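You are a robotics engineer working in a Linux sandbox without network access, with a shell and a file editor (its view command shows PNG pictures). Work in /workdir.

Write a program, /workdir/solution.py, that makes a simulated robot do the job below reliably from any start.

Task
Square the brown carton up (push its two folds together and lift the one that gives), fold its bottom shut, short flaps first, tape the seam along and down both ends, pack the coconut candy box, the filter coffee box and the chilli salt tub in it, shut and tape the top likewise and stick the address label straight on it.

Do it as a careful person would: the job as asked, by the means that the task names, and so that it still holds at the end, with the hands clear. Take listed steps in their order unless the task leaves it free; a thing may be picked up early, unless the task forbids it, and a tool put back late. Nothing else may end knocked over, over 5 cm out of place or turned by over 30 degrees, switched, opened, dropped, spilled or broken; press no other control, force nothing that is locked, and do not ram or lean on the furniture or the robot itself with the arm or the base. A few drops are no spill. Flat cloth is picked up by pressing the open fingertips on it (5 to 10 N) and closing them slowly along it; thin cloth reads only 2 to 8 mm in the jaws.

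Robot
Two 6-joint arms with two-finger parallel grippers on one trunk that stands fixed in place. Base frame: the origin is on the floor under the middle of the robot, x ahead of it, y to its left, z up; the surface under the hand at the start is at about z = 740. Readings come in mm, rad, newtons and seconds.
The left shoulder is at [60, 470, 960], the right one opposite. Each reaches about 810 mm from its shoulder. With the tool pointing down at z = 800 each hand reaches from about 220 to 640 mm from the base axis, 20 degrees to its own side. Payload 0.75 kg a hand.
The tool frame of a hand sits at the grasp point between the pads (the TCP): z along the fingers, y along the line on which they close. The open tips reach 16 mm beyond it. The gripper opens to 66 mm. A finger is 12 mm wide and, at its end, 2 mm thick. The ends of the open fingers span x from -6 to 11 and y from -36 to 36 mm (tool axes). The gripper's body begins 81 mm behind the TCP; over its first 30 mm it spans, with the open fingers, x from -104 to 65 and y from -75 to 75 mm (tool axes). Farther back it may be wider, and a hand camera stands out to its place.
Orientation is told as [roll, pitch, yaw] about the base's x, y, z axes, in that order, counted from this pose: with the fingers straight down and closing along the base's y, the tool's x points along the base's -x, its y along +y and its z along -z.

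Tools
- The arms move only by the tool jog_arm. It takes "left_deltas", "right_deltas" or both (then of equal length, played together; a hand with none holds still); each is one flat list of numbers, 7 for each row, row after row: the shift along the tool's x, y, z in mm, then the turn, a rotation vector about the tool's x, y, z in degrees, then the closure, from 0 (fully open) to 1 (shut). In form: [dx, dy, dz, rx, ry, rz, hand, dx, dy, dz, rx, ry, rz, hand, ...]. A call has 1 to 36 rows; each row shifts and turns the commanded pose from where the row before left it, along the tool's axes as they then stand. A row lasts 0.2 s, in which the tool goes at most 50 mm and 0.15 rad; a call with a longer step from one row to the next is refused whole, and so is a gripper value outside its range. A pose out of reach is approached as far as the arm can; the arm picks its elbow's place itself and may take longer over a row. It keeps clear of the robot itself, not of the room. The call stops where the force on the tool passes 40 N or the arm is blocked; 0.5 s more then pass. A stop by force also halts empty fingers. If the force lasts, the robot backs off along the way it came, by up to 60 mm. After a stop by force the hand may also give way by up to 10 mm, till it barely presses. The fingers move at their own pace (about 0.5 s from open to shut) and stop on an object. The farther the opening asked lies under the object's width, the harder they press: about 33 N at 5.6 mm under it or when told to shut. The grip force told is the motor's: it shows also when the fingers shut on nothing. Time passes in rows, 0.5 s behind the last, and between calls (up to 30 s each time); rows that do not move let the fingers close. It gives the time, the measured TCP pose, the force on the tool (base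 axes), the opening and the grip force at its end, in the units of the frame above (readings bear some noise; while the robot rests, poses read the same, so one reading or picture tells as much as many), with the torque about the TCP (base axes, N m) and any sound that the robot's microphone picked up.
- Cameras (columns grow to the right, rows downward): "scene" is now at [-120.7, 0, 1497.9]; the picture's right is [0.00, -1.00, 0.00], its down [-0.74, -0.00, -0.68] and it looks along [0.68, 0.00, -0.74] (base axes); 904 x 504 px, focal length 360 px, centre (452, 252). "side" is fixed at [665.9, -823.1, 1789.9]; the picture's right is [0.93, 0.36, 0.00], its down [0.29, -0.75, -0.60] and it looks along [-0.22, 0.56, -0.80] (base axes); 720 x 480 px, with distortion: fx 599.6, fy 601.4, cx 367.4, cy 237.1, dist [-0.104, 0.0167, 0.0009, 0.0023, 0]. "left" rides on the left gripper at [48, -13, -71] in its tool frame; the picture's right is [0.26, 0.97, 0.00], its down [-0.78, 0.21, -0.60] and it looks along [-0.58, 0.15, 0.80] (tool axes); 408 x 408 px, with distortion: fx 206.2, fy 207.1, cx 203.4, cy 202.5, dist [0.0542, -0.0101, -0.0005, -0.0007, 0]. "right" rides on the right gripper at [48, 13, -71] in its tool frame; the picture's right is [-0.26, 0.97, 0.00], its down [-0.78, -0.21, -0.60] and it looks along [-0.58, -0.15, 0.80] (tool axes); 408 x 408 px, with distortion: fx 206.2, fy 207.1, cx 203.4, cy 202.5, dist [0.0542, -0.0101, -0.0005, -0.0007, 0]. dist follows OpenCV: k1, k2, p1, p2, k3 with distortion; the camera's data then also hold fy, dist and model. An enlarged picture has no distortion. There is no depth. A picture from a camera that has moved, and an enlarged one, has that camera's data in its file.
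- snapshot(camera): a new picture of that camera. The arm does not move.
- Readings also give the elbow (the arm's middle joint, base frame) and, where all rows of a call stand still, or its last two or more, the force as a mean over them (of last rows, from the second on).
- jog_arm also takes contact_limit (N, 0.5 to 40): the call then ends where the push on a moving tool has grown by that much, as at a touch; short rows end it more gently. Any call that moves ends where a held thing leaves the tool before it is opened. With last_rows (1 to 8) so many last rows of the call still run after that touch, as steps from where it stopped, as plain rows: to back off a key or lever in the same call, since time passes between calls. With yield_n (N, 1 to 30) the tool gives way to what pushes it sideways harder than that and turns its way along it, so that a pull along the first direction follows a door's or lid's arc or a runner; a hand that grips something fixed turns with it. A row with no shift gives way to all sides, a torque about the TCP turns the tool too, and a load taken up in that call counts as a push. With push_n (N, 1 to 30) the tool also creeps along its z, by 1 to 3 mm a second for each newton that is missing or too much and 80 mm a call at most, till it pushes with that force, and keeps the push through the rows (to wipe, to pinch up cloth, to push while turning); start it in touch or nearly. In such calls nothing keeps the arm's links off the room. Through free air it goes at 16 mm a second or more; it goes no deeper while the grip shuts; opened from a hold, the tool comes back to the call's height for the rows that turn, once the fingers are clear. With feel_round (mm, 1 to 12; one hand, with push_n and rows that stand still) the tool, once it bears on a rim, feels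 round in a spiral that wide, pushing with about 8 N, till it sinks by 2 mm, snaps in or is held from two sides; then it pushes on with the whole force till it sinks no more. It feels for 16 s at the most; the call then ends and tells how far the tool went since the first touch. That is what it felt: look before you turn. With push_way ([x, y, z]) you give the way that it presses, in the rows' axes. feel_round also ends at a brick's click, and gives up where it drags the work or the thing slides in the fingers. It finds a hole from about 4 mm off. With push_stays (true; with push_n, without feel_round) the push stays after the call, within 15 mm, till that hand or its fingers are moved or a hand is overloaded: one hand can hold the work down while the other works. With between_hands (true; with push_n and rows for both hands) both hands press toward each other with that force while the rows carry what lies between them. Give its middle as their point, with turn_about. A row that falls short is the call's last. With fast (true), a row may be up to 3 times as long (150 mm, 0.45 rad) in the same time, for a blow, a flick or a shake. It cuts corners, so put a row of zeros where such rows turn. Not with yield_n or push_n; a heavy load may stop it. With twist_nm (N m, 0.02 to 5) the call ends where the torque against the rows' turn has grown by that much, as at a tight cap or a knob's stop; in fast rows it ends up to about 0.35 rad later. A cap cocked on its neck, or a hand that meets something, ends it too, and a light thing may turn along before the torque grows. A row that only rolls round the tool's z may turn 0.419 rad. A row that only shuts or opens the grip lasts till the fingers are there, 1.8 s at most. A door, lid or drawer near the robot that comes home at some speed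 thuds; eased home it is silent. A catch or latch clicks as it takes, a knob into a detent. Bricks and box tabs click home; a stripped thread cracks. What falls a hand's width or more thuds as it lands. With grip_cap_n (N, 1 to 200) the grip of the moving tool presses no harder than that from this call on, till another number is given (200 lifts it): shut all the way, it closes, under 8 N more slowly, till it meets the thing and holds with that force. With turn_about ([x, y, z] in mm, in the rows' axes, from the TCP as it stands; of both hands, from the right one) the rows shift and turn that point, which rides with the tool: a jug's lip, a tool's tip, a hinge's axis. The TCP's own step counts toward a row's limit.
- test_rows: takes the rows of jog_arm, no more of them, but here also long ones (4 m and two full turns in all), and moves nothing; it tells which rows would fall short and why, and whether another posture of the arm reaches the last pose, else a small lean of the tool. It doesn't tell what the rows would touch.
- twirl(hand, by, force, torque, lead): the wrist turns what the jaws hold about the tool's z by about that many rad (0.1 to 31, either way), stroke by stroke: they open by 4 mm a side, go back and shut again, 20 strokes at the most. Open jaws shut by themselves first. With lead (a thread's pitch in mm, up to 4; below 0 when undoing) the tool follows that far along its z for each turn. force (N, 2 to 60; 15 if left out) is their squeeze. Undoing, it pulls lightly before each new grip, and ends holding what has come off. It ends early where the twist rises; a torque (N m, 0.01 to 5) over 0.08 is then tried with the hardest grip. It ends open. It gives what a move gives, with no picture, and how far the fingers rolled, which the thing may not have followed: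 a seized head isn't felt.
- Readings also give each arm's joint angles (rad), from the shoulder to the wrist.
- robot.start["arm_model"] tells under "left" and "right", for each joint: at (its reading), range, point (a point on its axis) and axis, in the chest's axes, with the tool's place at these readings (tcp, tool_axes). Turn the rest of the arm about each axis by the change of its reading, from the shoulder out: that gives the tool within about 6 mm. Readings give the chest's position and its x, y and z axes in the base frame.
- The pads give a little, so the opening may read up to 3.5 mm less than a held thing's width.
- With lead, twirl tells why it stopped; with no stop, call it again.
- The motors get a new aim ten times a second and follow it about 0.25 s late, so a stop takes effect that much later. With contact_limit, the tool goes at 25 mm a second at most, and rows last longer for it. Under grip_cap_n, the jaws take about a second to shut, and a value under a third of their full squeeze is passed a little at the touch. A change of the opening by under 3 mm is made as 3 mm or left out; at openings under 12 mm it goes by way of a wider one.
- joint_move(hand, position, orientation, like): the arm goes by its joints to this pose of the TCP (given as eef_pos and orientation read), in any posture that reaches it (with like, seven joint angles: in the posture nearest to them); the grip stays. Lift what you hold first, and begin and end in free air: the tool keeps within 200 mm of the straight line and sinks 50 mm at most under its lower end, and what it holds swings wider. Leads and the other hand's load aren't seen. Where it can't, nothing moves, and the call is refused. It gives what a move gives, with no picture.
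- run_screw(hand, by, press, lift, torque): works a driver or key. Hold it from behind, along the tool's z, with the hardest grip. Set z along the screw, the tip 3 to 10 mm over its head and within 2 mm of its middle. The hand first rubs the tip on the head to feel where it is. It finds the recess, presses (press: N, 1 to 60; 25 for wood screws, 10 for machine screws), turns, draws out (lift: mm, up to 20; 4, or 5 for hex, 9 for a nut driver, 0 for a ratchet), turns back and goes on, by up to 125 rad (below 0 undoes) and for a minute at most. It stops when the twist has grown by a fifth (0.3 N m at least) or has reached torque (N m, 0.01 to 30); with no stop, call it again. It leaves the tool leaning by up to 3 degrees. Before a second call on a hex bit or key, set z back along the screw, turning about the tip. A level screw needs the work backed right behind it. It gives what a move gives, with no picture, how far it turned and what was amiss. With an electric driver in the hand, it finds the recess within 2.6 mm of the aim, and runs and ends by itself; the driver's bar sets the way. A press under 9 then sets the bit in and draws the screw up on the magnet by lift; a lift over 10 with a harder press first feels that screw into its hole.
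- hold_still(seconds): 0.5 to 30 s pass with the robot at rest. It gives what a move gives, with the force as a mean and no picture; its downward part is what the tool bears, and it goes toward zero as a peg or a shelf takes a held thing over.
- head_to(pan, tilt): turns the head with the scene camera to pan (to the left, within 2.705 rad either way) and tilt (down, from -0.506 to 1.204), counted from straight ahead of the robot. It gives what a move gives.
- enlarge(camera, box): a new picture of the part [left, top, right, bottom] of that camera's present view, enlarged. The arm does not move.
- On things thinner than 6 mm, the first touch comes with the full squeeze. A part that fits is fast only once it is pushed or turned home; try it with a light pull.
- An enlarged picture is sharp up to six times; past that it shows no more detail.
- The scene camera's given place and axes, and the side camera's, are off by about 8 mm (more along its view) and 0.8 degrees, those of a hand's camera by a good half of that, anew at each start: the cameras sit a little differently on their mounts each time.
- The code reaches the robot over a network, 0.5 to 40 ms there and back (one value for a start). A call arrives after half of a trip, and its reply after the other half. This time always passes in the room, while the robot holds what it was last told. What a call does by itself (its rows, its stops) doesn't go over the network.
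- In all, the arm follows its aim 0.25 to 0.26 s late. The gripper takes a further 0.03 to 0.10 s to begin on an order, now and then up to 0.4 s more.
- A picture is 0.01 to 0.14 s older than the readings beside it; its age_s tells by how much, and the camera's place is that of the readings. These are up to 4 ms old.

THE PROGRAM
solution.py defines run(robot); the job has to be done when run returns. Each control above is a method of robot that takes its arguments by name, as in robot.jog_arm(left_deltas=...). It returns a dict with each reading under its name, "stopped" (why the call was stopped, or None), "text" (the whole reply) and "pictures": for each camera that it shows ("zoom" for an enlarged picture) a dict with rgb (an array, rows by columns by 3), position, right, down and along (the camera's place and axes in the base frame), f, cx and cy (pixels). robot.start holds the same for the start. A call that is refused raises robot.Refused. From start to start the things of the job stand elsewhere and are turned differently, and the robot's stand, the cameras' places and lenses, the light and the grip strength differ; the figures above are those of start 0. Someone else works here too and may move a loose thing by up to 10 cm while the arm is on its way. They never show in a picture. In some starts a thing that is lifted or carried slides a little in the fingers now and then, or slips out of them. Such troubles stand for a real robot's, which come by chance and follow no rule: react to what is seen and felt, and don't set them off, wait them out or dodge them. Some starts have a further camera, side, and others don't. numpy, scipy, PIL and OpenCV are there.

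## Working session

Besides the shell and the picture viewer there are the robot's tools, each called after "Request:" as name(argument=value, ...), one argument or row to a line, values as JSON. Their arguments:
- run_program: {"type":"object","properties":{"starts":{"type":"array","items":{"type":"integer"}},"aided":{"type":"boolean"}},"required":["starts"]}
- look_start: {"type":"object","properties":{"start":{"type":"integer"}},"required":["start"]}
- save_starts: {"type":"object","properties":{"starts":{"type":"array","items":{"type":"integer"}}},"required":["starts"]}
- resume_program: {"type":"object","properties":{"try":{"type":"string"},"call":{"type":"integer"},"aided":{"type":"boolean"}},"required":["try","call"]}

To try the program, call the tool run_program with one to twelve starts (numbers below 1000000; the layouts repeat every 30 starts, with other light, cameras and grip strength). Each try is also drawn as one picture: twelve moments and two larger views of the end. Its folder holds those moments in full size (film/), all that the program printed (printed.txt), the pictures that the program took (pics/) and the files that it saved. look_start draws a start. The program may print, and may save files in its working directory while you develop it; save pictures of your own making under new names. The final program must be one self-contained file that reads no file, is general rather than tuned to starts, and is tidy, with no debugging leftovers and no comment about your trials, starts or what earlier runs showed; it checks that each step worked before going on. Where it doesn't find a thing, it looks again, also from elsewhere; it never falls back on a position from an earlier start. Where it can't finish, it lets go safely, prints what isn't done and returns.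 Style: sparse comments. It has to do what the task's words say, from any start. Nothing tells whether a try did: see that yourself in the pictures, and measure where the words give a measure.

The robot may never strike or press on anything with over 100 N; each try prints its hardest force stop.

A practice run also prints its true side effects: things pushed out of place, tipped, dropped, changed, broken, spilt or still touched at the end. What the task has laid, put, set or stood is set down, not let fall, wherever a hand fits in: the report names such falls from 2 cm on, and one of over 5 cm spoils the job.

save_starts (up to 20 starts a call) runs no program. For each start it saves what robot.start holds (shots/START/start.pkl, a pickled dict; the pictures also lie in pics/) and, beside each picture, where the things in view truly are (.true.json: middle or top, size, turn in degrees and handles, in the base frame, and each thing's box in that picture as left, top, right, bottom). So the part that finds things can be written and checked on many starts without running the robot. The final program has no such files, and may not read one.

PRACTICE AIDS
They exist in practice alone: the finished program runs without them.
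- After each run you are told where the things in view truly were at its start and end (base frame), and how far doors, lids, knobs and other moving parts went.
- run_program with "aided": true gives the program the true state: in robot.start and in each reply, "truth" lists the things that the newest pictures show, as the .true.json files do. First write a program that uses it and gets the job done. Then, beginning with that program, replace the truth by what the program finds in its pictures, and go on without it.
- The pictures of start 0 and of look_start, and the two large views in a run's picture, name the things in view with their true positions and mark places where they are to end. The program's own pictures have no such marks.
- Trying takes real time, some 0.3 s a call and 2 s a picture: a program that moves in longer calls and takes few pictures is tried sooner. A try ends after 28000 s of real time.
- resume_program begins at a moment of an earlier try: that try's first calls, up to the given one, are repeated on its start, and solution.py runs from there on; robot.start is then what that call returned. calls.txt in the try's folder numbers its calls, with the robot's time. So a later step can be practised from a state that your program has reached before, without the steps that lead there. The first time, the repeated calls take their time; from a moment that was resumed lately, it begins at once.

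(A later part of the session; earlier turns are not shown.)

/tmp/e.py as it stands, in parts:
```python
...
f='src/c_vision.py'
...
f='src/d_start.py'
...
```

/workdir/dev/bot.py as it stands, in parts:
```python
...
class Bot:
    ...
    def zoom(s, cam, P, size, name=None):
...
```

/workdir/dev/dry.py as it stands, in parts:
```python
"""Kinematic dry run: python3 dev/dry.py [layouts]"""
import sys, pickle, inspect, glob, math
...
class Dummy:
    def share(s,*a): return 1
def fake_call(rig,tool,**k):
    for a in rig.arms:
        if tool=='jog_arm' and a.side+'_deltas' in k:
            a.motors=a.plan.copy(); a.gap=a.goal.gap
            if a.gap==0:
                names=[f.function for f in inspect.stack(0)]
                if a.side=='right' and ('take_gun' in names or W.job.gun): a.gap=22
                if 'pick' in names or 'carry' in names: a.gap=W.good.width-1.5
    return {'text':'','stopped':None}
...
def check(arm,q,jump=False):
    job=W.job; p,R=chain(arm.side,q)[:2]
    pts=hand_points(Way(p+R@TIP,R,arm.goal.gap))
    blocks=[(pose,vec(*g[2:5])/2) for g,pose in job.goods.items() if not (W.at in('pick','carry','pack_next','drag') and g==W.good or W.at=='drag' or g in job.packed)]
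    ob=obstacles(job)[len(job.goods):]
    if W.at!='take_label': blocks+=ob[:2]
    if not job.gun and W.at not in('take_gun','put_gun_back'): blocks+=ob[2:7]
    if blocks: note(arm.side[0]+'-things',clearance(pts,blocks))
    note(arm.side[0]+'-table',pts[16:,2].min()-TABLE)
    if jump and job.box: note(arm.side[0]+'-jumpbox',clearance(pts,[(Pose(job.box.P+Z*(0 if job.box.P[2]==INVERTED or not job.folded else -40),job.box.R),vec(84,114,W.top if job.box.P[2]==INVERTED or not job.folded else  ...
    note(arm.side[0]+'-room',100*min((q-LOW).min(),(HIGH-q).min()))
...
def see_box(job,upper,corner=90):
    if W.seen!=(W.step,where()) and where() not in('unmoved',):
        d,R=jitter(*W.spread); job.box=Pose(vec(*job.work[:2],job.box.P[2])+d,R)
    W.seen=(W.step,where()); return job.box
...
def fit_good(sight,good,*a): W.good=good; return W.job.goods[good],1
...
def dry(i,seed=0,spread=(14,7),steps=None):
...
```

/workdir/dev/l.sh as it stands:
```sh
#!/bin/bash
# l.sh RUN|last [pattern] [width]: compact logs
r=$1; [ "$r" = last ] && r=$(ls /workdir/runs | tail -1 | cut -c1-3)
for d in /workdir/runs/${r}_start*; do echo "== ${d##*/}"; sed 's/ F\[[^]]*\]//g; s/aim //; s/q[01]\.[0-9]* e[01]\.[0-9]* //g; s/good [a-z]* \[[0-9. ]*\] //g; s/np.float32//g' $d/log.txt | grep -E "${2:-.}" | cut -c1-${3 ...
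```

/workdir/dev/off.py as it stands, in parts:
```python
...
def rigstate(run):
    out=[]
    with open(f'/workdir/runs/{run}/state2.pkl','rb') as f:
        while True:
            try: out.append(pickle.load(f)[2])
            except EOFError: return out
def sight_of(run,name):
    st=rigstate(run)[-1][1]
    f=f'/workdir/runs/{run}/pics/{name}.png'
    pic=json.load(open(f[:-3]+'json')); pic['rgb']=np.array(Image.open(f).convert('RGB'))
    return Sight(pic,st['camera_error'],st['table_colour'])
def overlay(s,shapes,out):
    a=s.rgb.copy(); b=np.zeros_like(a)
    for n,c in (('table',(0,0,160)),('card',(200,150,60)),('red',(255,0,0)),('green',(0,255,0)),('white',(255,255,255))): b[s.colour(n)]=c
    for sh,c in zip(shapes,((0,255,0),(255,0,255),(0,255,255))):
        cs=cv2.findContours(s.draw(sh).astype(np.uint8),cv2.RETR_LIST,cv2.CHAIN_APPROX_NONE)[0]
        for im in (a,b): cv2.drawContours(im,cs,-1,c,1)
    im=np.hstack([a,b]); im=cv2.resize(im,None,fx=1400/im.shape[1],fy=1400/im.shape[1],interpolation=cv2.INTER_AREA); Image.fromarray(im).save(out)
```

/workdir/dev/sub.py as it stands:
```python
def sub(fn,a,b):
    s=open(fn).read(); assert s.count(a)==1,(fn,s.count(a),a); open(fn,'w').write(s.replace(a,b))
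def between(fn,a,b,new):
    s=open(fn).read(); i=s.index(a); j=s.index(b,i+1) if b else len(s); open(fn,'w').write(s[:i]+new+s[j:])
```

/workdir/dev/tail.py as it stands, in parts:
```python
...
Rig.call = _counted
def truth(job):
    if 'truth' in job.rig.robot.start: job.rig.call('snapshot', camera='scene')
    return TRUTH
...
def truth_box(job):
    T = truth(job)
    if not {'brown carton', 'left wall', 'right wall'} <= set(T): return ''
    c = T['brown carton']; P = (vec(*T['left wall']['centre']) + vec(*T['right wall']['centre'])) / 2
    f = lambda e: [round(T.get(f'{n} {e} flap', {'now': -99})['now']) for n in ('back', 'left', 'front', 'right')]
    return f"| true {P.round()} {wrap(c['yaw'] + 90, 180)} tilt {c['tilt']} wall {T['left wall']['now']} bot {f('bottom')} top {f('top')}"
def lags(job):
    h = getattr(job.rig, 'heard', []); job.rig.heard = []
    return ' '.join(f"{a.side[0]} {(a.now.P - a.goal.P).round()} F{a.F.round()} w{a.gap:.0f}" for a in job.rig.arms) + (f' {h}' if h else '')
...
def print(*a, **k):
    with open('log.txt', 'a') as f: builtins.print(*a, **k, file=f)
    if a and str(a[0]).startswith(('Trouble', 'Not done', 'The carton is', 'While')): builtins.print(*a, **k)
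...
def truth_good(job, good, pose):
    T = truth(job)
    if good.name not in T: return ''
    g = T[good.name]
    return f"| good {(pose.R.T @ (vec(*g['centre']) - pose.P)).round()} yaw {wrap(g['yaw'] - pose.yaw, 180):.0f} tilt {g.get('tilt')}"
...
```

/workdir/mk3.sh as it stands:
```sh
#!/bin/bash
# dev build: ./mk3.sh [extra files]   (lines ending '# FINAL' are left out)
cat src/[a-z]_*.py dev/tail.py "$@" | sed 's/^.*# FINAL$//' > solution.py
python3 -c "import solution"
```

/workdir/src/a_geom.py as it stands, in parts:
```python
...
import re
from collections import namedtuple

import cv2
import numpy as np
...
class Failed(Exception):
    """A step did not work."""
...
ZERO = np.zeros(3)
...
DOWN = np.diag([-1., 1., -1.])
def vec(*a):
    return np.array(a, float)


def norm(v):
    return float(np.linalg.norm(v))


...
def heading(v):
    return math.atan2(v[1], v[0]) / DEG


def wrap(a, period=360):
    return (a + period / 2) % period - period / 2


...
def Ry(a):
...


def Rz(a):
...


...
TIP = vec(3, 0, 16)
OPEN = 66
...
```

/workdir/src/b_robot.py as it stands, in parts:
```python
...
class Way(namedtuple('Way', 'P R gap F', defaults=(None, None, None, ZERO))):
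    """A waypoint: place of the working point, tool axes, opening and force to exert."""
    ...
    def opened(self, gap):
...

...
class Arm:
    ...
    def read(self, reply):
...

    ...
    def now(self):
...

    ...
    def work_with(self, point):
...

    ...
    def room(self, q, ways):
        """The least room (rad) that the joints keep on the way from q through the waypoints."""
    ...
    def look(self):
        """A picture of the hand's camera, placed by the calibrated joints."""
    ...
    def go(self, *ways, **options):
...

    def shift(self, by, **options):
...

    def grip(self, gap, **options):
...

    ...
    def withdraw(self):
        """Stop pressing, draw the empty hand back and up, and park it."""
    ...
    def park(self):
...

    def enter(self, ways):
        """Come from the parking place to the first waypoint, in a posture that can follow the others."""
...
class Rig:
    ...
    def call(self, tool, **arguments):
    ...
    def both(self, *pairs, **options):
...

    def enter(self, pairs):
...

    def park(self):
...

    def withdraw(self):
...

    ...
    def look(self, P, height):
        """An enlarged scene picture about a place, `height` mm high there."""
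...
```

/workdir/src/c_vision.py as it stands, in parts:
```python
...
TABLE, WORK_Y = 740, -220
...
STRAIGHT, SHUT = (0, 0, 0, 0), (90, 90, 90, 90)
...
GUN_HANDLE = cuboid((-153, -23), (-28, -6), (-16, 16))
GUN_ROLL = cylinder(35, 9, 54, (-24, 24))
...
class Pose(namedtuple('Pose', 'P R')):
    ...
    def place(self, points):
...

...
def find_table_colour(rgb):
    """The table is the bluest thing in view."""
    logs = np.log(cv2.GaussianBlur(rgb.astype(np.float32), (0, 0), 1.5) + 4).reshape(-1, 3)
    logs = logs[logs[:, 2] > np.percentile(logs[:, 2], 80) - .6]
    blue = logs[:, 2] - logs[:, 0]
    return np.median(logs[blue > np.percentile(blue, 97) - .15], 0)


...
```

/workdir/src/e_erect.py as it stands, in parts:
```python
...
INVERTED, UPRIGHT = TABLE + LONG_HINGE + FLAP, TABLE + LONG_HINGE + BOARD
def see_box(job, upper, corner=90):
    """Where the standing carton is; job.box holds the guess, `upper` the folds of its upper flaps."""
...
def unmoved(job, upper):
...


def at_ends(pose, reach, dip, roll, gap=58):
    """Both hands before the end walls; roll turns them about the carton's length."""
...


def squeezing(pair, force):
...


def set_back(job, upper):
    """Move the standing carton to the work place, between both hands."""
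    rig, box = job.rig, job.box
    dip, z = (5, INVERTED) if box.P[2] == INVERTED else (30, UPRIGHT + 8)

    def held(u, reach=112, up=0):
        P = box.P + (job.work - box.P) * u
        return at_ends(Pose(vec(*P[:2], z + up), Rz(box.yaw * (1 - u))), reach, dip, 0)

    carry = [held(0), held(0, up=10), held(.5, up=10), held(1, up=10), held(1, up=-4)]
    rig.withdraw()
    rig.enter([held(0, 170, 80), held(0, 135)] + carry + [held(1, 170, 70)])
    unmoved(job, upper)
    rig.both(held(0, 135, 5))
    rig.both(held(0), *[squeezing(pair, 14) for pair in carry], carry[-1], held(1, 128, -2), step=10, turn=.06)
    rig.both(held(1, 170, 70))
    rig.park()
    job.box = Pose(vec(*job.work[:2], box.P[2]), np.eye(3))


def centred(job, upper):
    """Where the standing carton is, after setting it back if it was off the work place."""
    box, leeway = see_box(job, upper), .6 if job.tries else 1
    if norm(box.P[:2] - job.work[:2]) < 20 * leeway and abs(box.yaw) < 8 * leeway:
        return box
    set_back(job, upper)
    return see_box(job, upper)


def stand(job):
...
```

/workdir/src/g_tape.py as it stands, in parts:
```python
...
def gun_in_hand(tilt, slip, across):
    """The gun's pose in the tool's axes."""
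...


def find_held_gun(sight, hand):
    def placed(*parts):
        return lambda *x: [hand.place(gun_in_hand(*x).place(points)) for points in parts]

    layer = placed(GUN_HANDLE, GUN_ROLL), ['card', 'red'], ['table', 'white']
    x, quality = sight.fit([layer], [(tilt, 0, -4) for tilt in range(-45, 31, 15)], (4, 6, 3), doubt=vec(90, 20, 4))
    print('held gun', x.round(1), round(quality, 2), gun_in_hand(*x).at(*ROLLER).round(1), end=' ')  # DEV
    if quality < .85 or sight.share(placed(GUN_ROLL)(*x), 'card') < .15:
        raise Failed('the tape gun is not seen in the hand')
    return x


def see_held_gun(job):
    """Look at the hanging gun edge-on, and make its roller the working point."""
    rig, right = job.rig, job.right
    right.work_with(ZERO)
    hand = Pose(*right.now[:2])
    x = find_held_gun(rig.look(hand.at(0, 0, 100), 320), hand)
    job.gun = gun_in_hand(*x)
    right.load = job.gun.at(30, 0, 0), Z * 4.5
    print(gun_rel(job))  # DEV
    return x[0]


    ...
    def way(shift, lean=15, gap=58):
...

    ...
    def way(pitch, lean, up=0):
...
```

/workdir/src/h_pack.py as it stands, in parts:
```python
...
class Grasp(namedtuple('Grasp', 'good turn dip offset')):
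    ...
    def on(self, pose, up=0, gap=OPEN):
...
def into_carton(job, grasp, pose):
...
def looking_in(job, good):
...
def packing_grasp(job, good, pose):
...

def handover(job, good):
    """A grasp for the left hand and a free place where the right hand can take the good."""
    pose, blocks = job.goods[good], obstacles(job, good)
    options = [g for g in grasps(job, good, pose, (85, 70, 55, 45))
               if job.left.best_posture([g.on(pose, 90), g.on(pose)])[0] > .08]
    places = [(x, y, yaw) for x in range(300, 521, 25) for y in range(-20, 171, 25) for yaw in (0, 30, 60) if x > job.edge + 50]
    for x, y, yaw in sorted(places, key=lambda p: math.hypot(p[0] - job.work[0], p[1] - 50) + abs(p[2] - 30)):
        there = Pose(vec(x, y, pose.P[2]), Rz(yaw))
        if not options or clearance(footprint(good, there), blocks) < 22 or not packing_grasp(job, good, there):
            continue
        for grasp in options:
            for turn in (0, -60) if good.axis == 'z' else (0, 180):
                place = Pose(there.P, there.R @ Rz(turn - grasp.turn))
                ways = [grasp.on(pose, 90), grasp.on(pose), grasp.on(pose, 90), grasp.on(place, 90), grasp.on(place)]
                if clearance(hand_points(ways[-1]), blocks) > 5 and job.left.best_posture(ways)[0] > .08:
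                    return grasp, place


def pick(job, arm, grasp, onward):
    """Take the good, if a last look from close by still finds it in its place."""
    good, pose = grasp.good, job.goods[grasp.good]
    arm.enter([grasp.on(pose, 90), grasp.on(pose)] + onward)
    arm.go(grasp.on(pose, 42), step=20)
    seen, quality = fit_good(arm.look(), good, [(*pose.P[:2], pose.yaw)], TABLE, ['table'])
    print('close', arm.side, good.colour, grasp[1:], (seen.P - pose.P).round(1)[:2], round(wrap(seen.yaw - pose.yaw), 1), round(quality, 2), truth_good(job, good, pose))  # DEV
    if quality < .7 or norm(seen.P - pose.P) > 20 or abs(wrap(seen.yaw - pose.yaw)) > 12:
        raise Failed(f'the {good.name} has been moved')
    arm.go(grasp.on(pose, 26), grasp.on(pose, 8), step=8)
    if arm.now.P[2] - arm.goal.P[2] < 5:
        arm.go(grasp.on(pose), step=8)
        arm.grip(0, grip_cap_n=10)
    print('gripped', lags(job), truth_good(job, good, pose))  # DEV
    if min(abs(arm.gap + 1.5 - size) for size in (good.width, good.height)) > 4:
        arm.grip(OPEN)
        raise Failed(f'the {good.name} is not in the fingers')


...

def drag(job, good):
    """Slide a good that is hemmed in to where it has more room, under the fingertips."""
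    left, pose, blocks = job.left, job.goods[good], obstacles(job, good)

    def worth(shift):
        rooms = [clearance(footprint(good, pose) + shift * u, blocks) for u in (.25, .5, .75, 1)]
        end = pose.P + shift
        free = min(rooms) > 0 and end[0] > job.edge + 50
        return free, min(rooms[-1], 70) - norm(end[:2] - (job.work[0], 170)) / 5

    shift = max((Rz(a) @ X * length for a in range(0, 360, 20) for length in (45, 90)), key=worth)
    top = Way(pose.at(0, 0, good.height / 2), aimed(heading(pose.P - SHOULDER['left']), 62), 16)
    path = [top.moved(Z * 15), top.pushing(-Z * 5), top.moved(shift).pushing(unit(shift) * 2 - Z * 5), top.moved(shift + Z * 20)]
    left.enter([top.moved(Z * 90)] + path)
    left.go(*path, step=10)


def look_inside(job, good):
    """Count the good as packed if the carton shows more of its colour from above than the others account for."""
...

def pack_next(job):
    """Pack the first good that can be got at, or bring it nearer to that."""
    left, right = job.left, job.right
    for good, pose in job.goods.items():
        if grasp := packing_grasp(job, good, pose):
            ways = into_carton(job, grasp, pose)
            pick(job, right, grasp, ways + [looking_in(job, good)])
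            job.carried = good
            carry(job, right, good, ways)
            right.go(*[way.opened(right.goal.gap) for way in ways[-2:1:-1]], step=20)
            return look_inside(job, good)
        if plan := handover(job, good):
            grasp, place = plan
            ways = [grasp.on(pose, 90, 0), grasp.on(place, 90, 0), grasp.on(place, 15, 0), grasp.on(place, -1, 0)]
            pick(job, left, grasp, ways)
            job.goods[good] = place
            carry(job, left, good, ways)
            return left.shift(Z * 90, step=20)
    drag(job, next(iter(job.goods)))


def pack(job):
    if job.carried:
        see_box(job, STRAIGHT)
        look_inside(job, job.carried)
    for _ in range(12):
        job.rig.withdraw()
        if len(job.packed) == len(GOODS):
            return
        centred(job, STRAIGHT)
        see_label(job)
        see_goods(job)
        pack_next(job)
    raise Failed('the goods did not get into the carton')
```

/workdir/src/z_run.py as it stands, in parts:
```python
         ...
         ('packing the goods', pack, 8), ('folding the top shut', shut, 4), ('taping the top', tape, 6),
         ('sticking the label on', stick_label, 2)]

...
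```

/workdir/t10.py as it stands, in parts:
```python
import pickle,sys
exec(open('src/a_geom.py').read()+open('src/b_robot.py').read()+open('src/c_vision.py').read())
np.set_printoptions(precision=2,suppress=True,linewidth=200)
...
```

View /tmp/m.png

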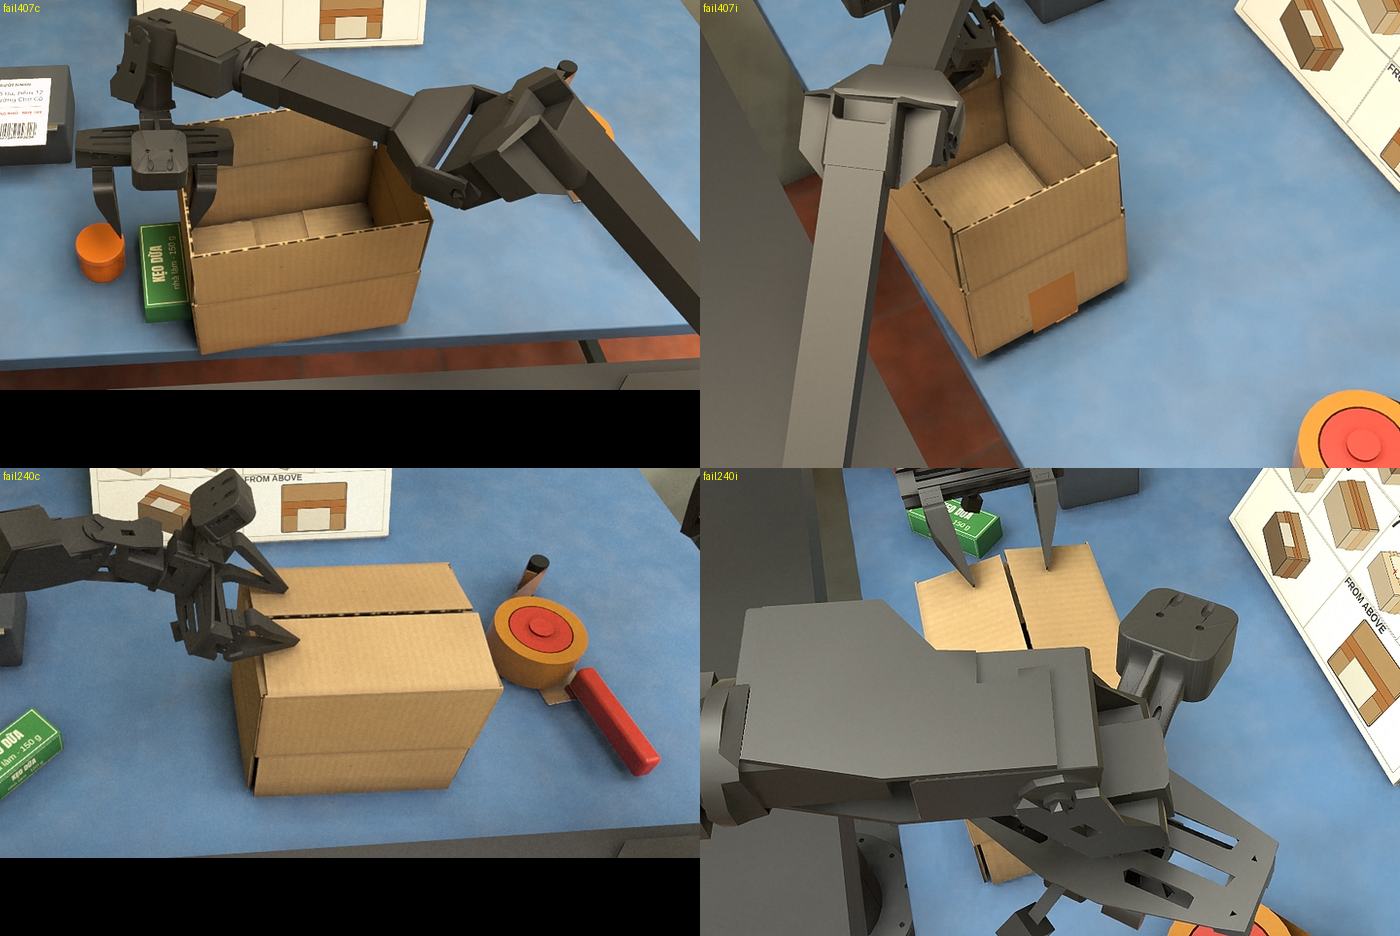

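```bash
cd /workdir && cat >> dev/off.py <<'E'
def zoom_at(run,call):
    """Sight of the last enlarge call up to that call."""
    calls=[l.split() for l in open(f'/workdir/runs/{run}/calls.txt') if l[0].isdigit()]
    z=[int(c[0]) for c in calls if c[-1]=='enlarge']; fs=sorted(glob.glob(f'/workdir/runs/{run}/pics/*zoom.png'),key=lambda f:int(f.split('/')[-1].split('_')[0]))
    return sight_of(run,[f for c,f in zip(z[-len(fs):],fs) if c<=call][-1].split('/')[-1][:-4])
def stack(fs,out='/tmp/o.png'):
    ims=[Image.open(f) for f in fs]; W=Image.new('RGB',(max(i.width for i in ims),sum(i.height for i in ims))); y=0
    for i in ims: W.paste(i,(0,y)); y+=i.height
    W.save(out)
E
cat > /tmp/a.py <<'E'
exec(open('/workdir/dev/off.py').read())
s=zoom_at('087_start34',253)
st=rigstate('087_start34')[-1][0]; P=vec(st['work'][0],-490,TABLE+290); R=Rz(heading(P-s.origin)+90)@Ry(-10)@DOWN
hand=Pose(P,R)
overlay(s,[[hand.place(gun_in_hand(7,10.5,-8.5).place(p)) for p in (GUN_HANDLE,GUN_ROLL)]],'/tmp/o.png')
E
python3 /tmp/a.py; sed 's/q[01]\.[0-9]* e[01]\.[0-9]* //g; s/good [a-z]* \[[0-9. ]*\] //g; s/np.float32//g; s/ F\[[^]]*\]//g' runs/087_start46/log.txt | sed -n '/FAILED call 406/,/MARK pack/p' | grep '^box' | cut -c1-70 | head -12; grep -h 'held gun' runs/08[67]*/log.txt | cut -c1-40 | awk '{print $6}' | sort | uniq -c | tr '\n' ' '
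```

```text
box [340 -146.5 1.5] 0.96 1.0 | true [342 -144 792] 3.0 tilt 90 wall 9
box [340.5 -146.5 1.2] 0.96 1.0 | true [342 -144 792] 3.0 tilt 90 wall
box [340.5 -219 0.5] 0.96 1.0 | true [342 -216 792] 2.0 tilt 90 wall 9
box [340.5 -219 0.5] 0.96 1.0 | true [342 -216 792] 2.0 tilt 90 wall 9
box [340.5 -219 0.8] 0.96 1.0 | true [342 -216 792] 2.0 tilt 90 wall 9
box [340.5 -220 0.5] 0.96 1.0 | true [342 -218 792] 1.0 tilt 90 wall 9
box [340.5 -219.5 0.5] 0.96 1.0 | true [342 -218 792] 1.0 tilt 90 wall
box [339.5 -220 0.2] 0.96 1.0 | true [342 -218 792] 1.0 tilt 90 wall 9
box [340.5 -220 0.5] 0.96 1.0 | true [342 -218 792] 1.0 tilt 90 wall 9
box [340.5 -220 0.5] 0.95 1.0 | true [342 -218 792] 1.0 tilt 90 wall 9
box [340.5 -220 0.5] 0.95 1.0 | true [342 -218 792] 1.0 tilt 90 wall 9
box [340.5 -220 0.5] 0.95 1.0 | true [342 -218 792] 1.0 tilt 90 wall 9
      1 -0.03       1 0.17       2 0.84       1 0.89       4 0.9       3 0.91       1 0.92       4 0.93      13 0.94      14 0.95      13 0.96       2 0.98 
```

View /tmp/o.png

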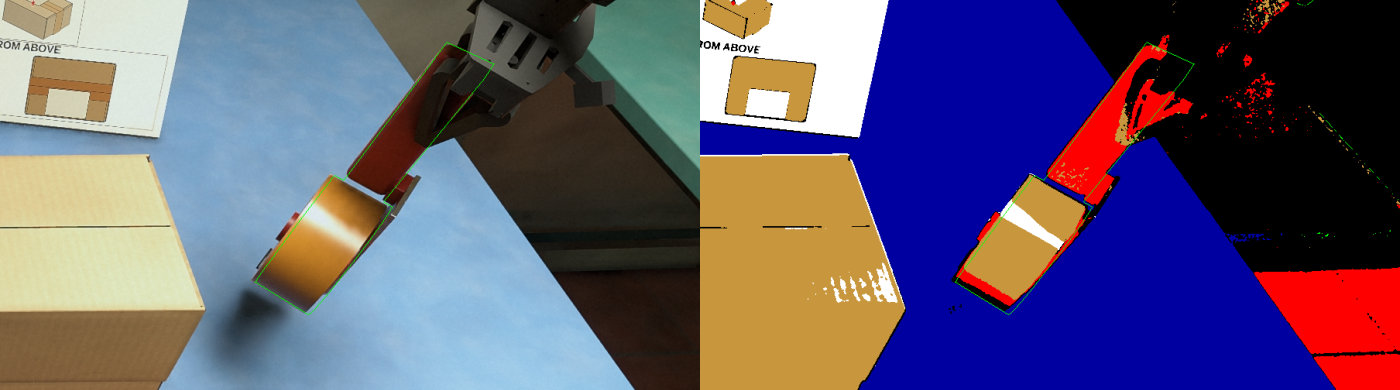

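```bash
cd /workdir && python3 - <<'E'
import sys; sys.path.insert(0,'dev')
from sub import *
sub('src/g_tape.py',"if quality < .85 or sight.share(placed(GUN_ROLL)(*x), 'card') < .15:","if quality < .7 or abs(x[1]) > 45 or sight.share(placed(GUN_ROLL)(*x), 'card') < .15:")
sub('src/g_tape.py',"""    right.work_with(ZERO)
    hand = Pose(*right.now[:2])
""","""    if right.gap < 12:
        raise Failed('the tape gun has slipped out of the fingers')
    hand = Pose(*right.now[:2])
""")
sub('src/a_geom.py',"from collections import namedtuple\n","from collections import namedtuple\nfrom contextlib import contextmanager\n")
between('src/h_pack.py',"def pick(job","def drag(job",'''def in_place(arm, good, pose):
    seen, quality = fit_good(arm.look(), good, [(*pose.P[:2], pose.yaw)], TABLE, ['table'])
    print('close', arm.side, good.colour, (seen.P - pose.P).round(1)[:2], round(wrap(seen.yaw - pose.yaw), 1), round(quality, 2), truth_good(arm, good, pose))  # DEV
    return quality > .7 and norm(seen.P - pose.P) < 20 and abs(wrap(seen.yaw - pose.yaw)) < 12


def pick(job, arm, grasp, onward):
    """Take the good, if the hand's camera still finds it in its place."""
    good, pose = grasp.good, job.goods[grasp.good]
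    arm.enter([grasp.on(pose, 90), grasp.on(pose)] + onward)
    arm.go(grasp.on(pose, 42), step=20)
    if not in_place(arm, good, pose):
        raise Failed(f'the {good.name} has been moved')
    arm.go(grasp.on(pose, 26), grasp.on(pose, 8), step=8)
    if arm.now.P[2] - arm.goal.P[2] < 5:
        arm.go(grasp.on(pose), step=8)
        arm.grip(0, grip_cap_n=10)
    print('gripped', grasp[1:], lags(job))  # DEV
    if abs(arm.gap + 1.5 - good.width) > 4 or not in_place(arm, good, pose):
        arm.grip(OPEN)
        raise Failed(f'the {good.name} is not well in the fingers')


@contextmanager
def carrying(arm, good, ways):
    """Let go of the good afterwards; if it got no farther than half way, take it back to its place first."""
    start = arm.goal
    arm.load = TIP, Z * 1.2
    try:
        yield
    except Failed:
        if arm.gap > 20 and arm.now.P[2] > ways[-1].P[2] + 25:
            arm.go(Way(vec(*arm.now.P[:2], ways[1].P[2])), ways[1], ways[0], start, step=15)
        raise
    finally:
        print('carried', lags(arm), truth_good(arm, good, Pose(ways[-1].P, np.eye(3))), truth_box(arm)[:30])  # DEV
        arm.load = ZERO, ZERO
        arm.grip(min(OPEN, max(arm.gap, good.width) + 12))


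def put_in(job, grasp, pose):
    right, good = job.right, grasp.good
    ways = into_carton(job, grasp, pose)
    pick(job, right, grasp, ways + [looking_in(job, good)])
    job.carried = good
    with carrying(right, good, ways):
        right.go(*ways[:3], step=22)
        see_box(job, STRAIGHT)
        ways = into_carton(job, grasp, pose)
        if right.room(right.plan, ways[2:]) < 0:
            raise Failed('the carton has been moved out of reach')
        right.go(*ways[2:-2], step=22)
        right.go(*ways[-2:], step=12)
    right.go(*[way.opened(right.goal.gap) for way in ways[-2:1:-1]], step=20)
    look_inside(job, good)


def hand_over(job, grasp, place):
    left, good = job.left, grasp.good
    ways = [grasp.on(job.goods[good], 90, 0)] + [grasp.on(place, up, 0) for up in (90, 15, -1)]
    pick(job, left, grasp, ways)
    job.goods[good] = place
    with carrying(left, good, ways):
        left.go(*ways[:-2], step=22)
        left.go(*ways[-2:], step=12)
    left.shift(Z * 90, step=20)


''')
between('src/h_pack.py',"def pack_next(job","def pack(job",'''def pack_next(job):
    """Pack the first good that can be got at, or bring it nearer to that."""
    for good, pose in job.goods.items():
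        if grasp := packing_grasp(job, good, pose):
            return put_in(job, grasp, pose)
        if plan := handover(job, good):
            return hand_over(job, *plan)
    drag(job, next(iter(job.goods)))


''')
sub('src/h_pack.py',"def handover(job","def plan_handover(job")
sub('src/h_pack.py',"plan := handover(job","plan := plan_handover(job")
between('src/e_erect.py',"def set_back(job","def centred(",'''def set_back(job, upper):
    """Slide the standing carton to the work place, between both hands."""
    rig, box = job.rig, job.box
    dip, z = (5, INVERTED) if box.P[2] == INVERTED else (30, UPRIGHT + 8)

    def held(u, reach=112, up=0, lead=ZERO):
        P = box.P + (job.work - box.P) * u + lead
        return at_ends(Pose(vec(*P[:2], z + up), Rz(box.yaw * (1 - u))), reach, dip, 0)

    carry = [held(0), held(0, up=8), held(.5, up=8), held(1, up=8)]
    rig.withdraw()
    rig.enter([held(0, 170, 80), held(0, 135)] + carry + [held(1, 170, 70)])
    unmoved(job, upper)
    rig.both(held(0, 135, 5))
    rig.both(held(0), *[squeezing(pair, 14) for pair in carry], step=10, turn=.06)
    job.box, lead = Pose(vec(*job.work[:2], box.P[2]), np.eye(3)), ZERO
    for _ in range(4):
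        miss = (job.work - see_box(job, upper).P) * vec(1, 1, 0)
        print('set back', lead, lags(job))  # DEV
        if norm(miss) < 7 or norm(lead + miss) > 60:
            break
        lead = lead + miss * .7
        rig.both(squeezing(held(1, 112, 8, lead), 14), step=6)
    rig.both(squeezing(held(1, up=-3), 14), held(1, up=-3), held(1, 128, -2), step=10)
    rig.both(held(1, 170, 70))
    rig.park()


''')
sub('src/z_run.py',"stick_label, 2)","stick_label, 4)")
sub('dev/tail.py',"def truth(job):\n    if 'truth' in job.rig","def truth(job):\n    if 'truth' in job.rig")
s=open('dev/dry.py').read()
s=s.replace("if 'pick' in names or 'carry' in names","if 'pick' in names or 'put_in' in names or 'hand_over' in names").replace("W.at in('pick','carry','pack_next','drag')","W.at in('pick','put_in','hand_over','carrying','drag')").replace("not in('unmoved',)","not in('unmoved','put_in','set_back')")
open('dev/dry.py','w').write(s)
E
./mk3.sh && python3 dev/dry.py 14 26 16 2>&1 | tail -3 | cut -c1-300; grep -n "MARK" runs/087_start46/log.txt | tr '\n' ' '; sed -n 395,408p runs/087_start46/calls.txt | tr '\n' ';'
```

```text
14 | 5turn_over.turn_over.r-things=-0 | ['lgreen', 'rgreen', 'lcard', 'rcard', 'lred', 'rred']
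26 | 1square_up.square.l-things=2 | ['lcard', 'rcard', 'rred', 'draggreen', 'lgreen', 'rgreen']
16 | 3shut.crease/jump.r-jumpbox=5 | 6pack.pick.l-things=2 | ['lgreen', 'rgreen', 'lcard', 'rcard', 'lred', 'rred']
3:MARK survey 51 t 54 23:MARK square_up 135 t 161 30:MARK stand 159 t 192 42:MARK shut 208 t 264 46:MARK gun 228 t 289 71:MARK tape 315 t 390 79:MARK turn_over 341 t 422 134:MARK pack 654 t 788 147:MARK shut 715 t 878 151:MARK gun 735 t 902 176:MARK tape 820 t 1005 193:MARK stick_label 890 t 1104 395 479.1 s snapshot;396 479.1 s enlarge;397 479.2 s enlarge;398 479.3 s enlarge;399 479.4 s enlarge;400 480.9 s joint_move;401 483.1 s joint_move;402 483.8 s jog_arm;403 484.9 s jog_arm;404 484.9 s enlarge;405 484.9 s snapshot;406 485.8 s jog_arm;407 485.8 s snapshot;408 485.8 s enlarge;
```

```bash
cd /workdir && python3 - <<'E'
import sys; sys.path.insert(0,'dev')
from sub import *
sub('src/h_pack.py',"if abs(arm.gap + 1.5 - good.width) > 4 or not","if min(abs(arm.gap + 1.5 - size) for size in (good.width, good.height)) > 4 or not")
E
echo "LAST = 7" > dev/l7.py; ./mk3.sh dev/l7.py
```

```text
(no output)
```

Request:
resume_program(
  try="087_start46",
  call=341,
  aided=true,
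)

```text
start 46: the program ran to its end; ended at 589 s after 172 calls; force stops 1, the hardest at 56 N; side effects: none; picture: runs/088_start46/film.png
truly, at the start (base frame, mm): brown carton middle [450.0, -120.0, 742.0], turned -90.0 degrees; coconut candy box middle [414.0, 209.0, 757.0], turned 0.0 degrees; brown carton inside top [405.0, -120.0, 823.0], turned -90.0 degrees; filter coffee box middle [431.0, 281.0, 760.0], turned 179.0 degrees; chilli salt tub middle [314.0, 302.0, 763.0], turned 32.0 degrees; address label middle [555.0, 160.0, 815.0], turned -90.0 degrees; brown carton left bottom flap middle [363.0, -90.0, 748.0], turned to 0.0 degrees (shut 90.0, open 0.0); brown carton front bottom flap middle [359.0, -120.0, 742.0], turned to 0.0 degrees (shut 90.0, open 0.0); brown carton left wall middle [450.0, -90.0, 748.0], turned to 2.0 degrees (shut 90.0, open 0.0); brown carton back bottom flap middle [359.0, -280.0, 751.0], turned to 0.0 degrees (shut 90.0, open 0.0); brown carton back wall middle [450.0, -280.0, 751.0], turned to 178.0 degrees (shut 90.0, open 0.0); brown carton left top flap middle [537.0, -90.0, 748.0], turned to 0.0 degrees (shut 90.0, open 0.0); brown carton front top flap middle [541.0, -120.0, 742.0], turned to 0.0 degrees (shut 90.0, open 0.0); brown carton right bottom flap middle [363.0, -310.0, 745.0], turned to -0.0 degrees (shut 90.0, open 0.0); brown carton right wall middle [450.0, -310.0, 745.0], turned to 2.0 degrees (shut 90.0, open 0.0); brown carton back top flap middle [541.0, -280.0, 751.0], turned to 0.0 degrees (shut 90.0, open 0.0)
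truly, at the end (base frame, mm): brown carton middle [402.0, -108.0, 782.0], turned -29.0 degrees; coconut candy box middle [373.0, -18.0, 757.0], turned 1.0 degrees; brown carton inside top [358.0, -188.0, 797.0], turned -29.0 degrees; filter coffee box middle [432.0, 282.0, 760.0], turned 178.0 degrees; chilli salt tub middle [373.0, 65.0, 763.0], turned 63.0 degrees; address label middle [555.0, 160.0, 815.0], turned -90.0 degrees; red tape gun middle [471.0, -539.0, 769.0], turned 9.0 degrees
truly, parts that move: brown carton left bottom flap turns from 90 (shut) to 0 (open) degrees: 0 at the start, 0 to 105.8 on the way, 87.2 at the end; brown carton front bottom flap turns from 90 (shut) to 0 (open) degrees: 0 at the start, 0 to 90.3 on the way, 51.7 at the end; brown carton left wall turns from 90 (shut) to 0 (open) degrees: 2 at the start, 2 to 135 on the way, 90 at the end; brown carton back bottom flap turns from 90 (shut) to 0 (open) degrees: 0 at the start, 0 to 90.4 on the way, 50.6 at the end; brown carton back wall turns from 90 (shut) to 0 (open) degrees: 178 at the start, 45 to 178 on the way, 90 at the end; brown carton left top flap turns from 90 (shut) to 0 (open) degrees: 0 at the start, -1.2 to 54.8 on the way, 21.8 at the end; brown carton front top flap turns from 90 (shut) to 0 (open) degrees: 0 at the start, -12.7 to 2.5 on the way, -1.3 at the end; brown carton right bottom flap turns from 90 (shut) to 0 (open) degrees: -0 at the start, -0 to 152.8 on the way, 88.4 at the end
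Trouble packing the goods: the right arm was stopped: stopped (right hand): the force on the tool passed its limit at 56 N (the readings are from after the stop); the commanded pose is now the measured one.
Trouble packing the goods: the coconut candy box has been moved.
Trouble packing the goods: the coconut candy box has been moved.
Not done: packing the goods, folding the top shut, taping the top, sticking the label on.
```

```bash
cd /workdir && dev/l.sh last . 135
```

```text
== 088_start46
RESTORED ../087_start46/state2.pkl 0.01 422.5 423.6
box [378.5 -227 -3.2] 0.97 0.99 | true [360 -218 832] -2.0 tilt 52 wall 89.9 bot [52, 87, 52, 88] top [0, 0, 1, 0]
close left card [-8 -2] 0.0 0.94 | good [-4 3 0] yaw 32 tilt 0
gripped (0, 85, 0) l [-2 0 -2] w53 r [3 -1 -8] w58
close left card [-8 -1.2] 0.0 0.93 | good [-5 3 0] yaw 31 tilt 0
carried l [1 0 -1] w53 r [3 -1 -8] w58 | good [-1 4 -6] yaw 62 tilt 0 | true [360 -218 832] -2.0 til
box [377.5 -225.5 -3.2] 0.97 0.99 | true [360 -218 832] -2.0 tilt 52 wall 89.9 bot [52, 87, 52, 88] top [0, 0, 1, 0]
close left green [0.2 0.8] -0.5 0.91 | good [-3 3 0] yaw 0 tilt 0
gripped (0, 45, 0) l [-2 1 -3] w50 r [3 -1 -7] w58
close left green [-7.2 1.8] 0.0 0.89 | good [-3 4 0] yaw 0 tilt 0
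carried l [0 0 -2] w50 r [3 -1 -7] w58 | good [1 4 1] yaw 0 tilt 0 | true [360 -218 832] -2.0 til
box [377.5 -224.5 -2.8] 0.97 0.98 | true [360 -218 832] -2.0 tilt 52 wall 89.9 bot [52, 87, 52, 88] top [0, 0, 1, 0]
STOP 403 stopped (right hand): the force on the tool passed its limit at 56 N (the readings are from after the stop); the commanded pos
Trouble packing the goods: the right arm was stopped: stopped (right hand): the force on the tool passed its limit at 56 N (the reading
  FAILED call 403 t 486 l [4 -1 -7] w62 r [0 0 0] w58 | true [339 -208 828] 12.0 tilt 63 wall 90.6 bot [52, 88, 63, 88] top [1, -1, 1, 
box [372 -200.5 10.8] 0.97 0.98 | true [348 -196 825] 13.0 tilt 62 wall 90.5 bot [51, 88, 62, 88] top [1, -1, 1, 0]
box [371.5 -200 11.8] 0.97 0.98 | true [348 -196 825] 13.0 tilt 62 wall 90.5 bot [51, 88, 62, 88] top [1, -1, 1, 0]
box [358.5 -223.5 1] 0.98 0.98 | true [337 -216 826] 1.0 tilt 60 wall 90.5 bot [51, 88, 60, 88] top [1, -1, 1, 0]
set back [0 0 0] l [3 5 -4] w59 r [0 -2 0] w58
box [358.5 -224 0] 0.99 0.98 | true [336 -216 826] 1.0 tilt 60 wall 90.5 bot [51, 88, 60, 88] top [1, -1, 1, 0]
set back [4.55 2.45 0] l [-1 2 -4] w59 r [1 -5 2] w58
box [358 -221 0.5] 0.99 0.98 | true [337 -213 827] 1.0 tilt 60 wall 90.5 bot [51, 88, 60, 88] top [1, -1, 1, 0]
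set back [9.1 5.25 0] l [0 2 -3] w59 r [3 -5 2] w58
box [357 -220 0.5] 0.99 0.98 | true [337 -212 827] 1.0 tilt 60 wall 90.5 bot [51, 88, 60, 88] top [1, -1, 1, 0]
set back [14 5.95 0] l [-1 2 -4] w59 r [3 -5 1] w58
box [358.5 -223.5 1] 0.97 0.99 | true [338 -216 827] 1.0 tilt 59 wall 90.4 bot [51, 88, 59, 88] top [1, -1, 1, 0]
close right green [-12 -8] 0.0 0.0 | good [-3 12 0] yaw 5 tilt 0
Trouble packing the goods: the coconut candy box has been moved.
  FAILED call 448 t 525 l [9 -2 -15] w59 r [-4 17 38] w66 | true [322 -180 820] 16.0 tilt 65 wall 90.8 bot [51, 88, 62, 88] top [2, 32,
box [371.5 -139 19.2] 0.96 0.97 | true [348 -140 827] 24.0 tilt 59 wall 90.4 bot [51, 88, 59, 88] top [1, 11, 1, 0]
box [371.5 -140 20.8] 0.96 0.98 | true [348 -140 827] 24.0 tilt 59 wall 90.4 bot [51, 88, 59, 88] top [1, 11, 1, 0]
box [367 -224 -0.5] 0.98 0.99 | true [346 -215 828] 1.0 tilt 59 wall 90.4 bot [51, 88, 59, 88] top [1, 11, 1, 0]
set back [0 0 0] l [3 6 -5] w59 r [0 -1 0] w58
box [367 -224.5 -1] 0.97 0.99 | true [346 -216 828] 0.0 tilt 59 wall 90.3 bot [51, 88, 59, 88] top [1, 11, 1, 0]
close left green [6.8 0.2] 0.0 0.78 | good [-2 3 0] yaw 0 tilt 0
gripped (0, 45, 0) l [0 -3 -2] w50 r [4 -1 -10] w58
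close left green [-3.8 -3.5] 0.0 0.84 | good [-2 1 0] yaw 1 tilt 0
carried l [1 0 -1] w50 r [4 -1 -10] w58 | good [-2 3 0] yaw 1 tilt 0 | true [346 -216 828] 0.0 tilt
box [367 -224.5 -0.8] 0.97 0.99 | true [346 -216 828] 0.0 tilt 59 wall 90.3 bot [51, 88, 59, 88] top [1, 11, 1, 0]
close right green [0 0] 0.0 0.3 | good [-2 3 0] yaw 0 tilt 0
Trouble packing the goods: the coconut candy box has been moved.
  FAILED call 508 t 584 l [4 -2 -8] w62 r [11 13 38] w66 | true [327 -142 868] 39.0 tilt 42 wall 92.3 bot [51, 89, 52, 89] top [1, 54, 
Not done: packing the goods, folding the top shut, taping the top, sticking the label on.
```

```bash
cd /workdir && ./mk3.sh
```

```text
(no output)
```

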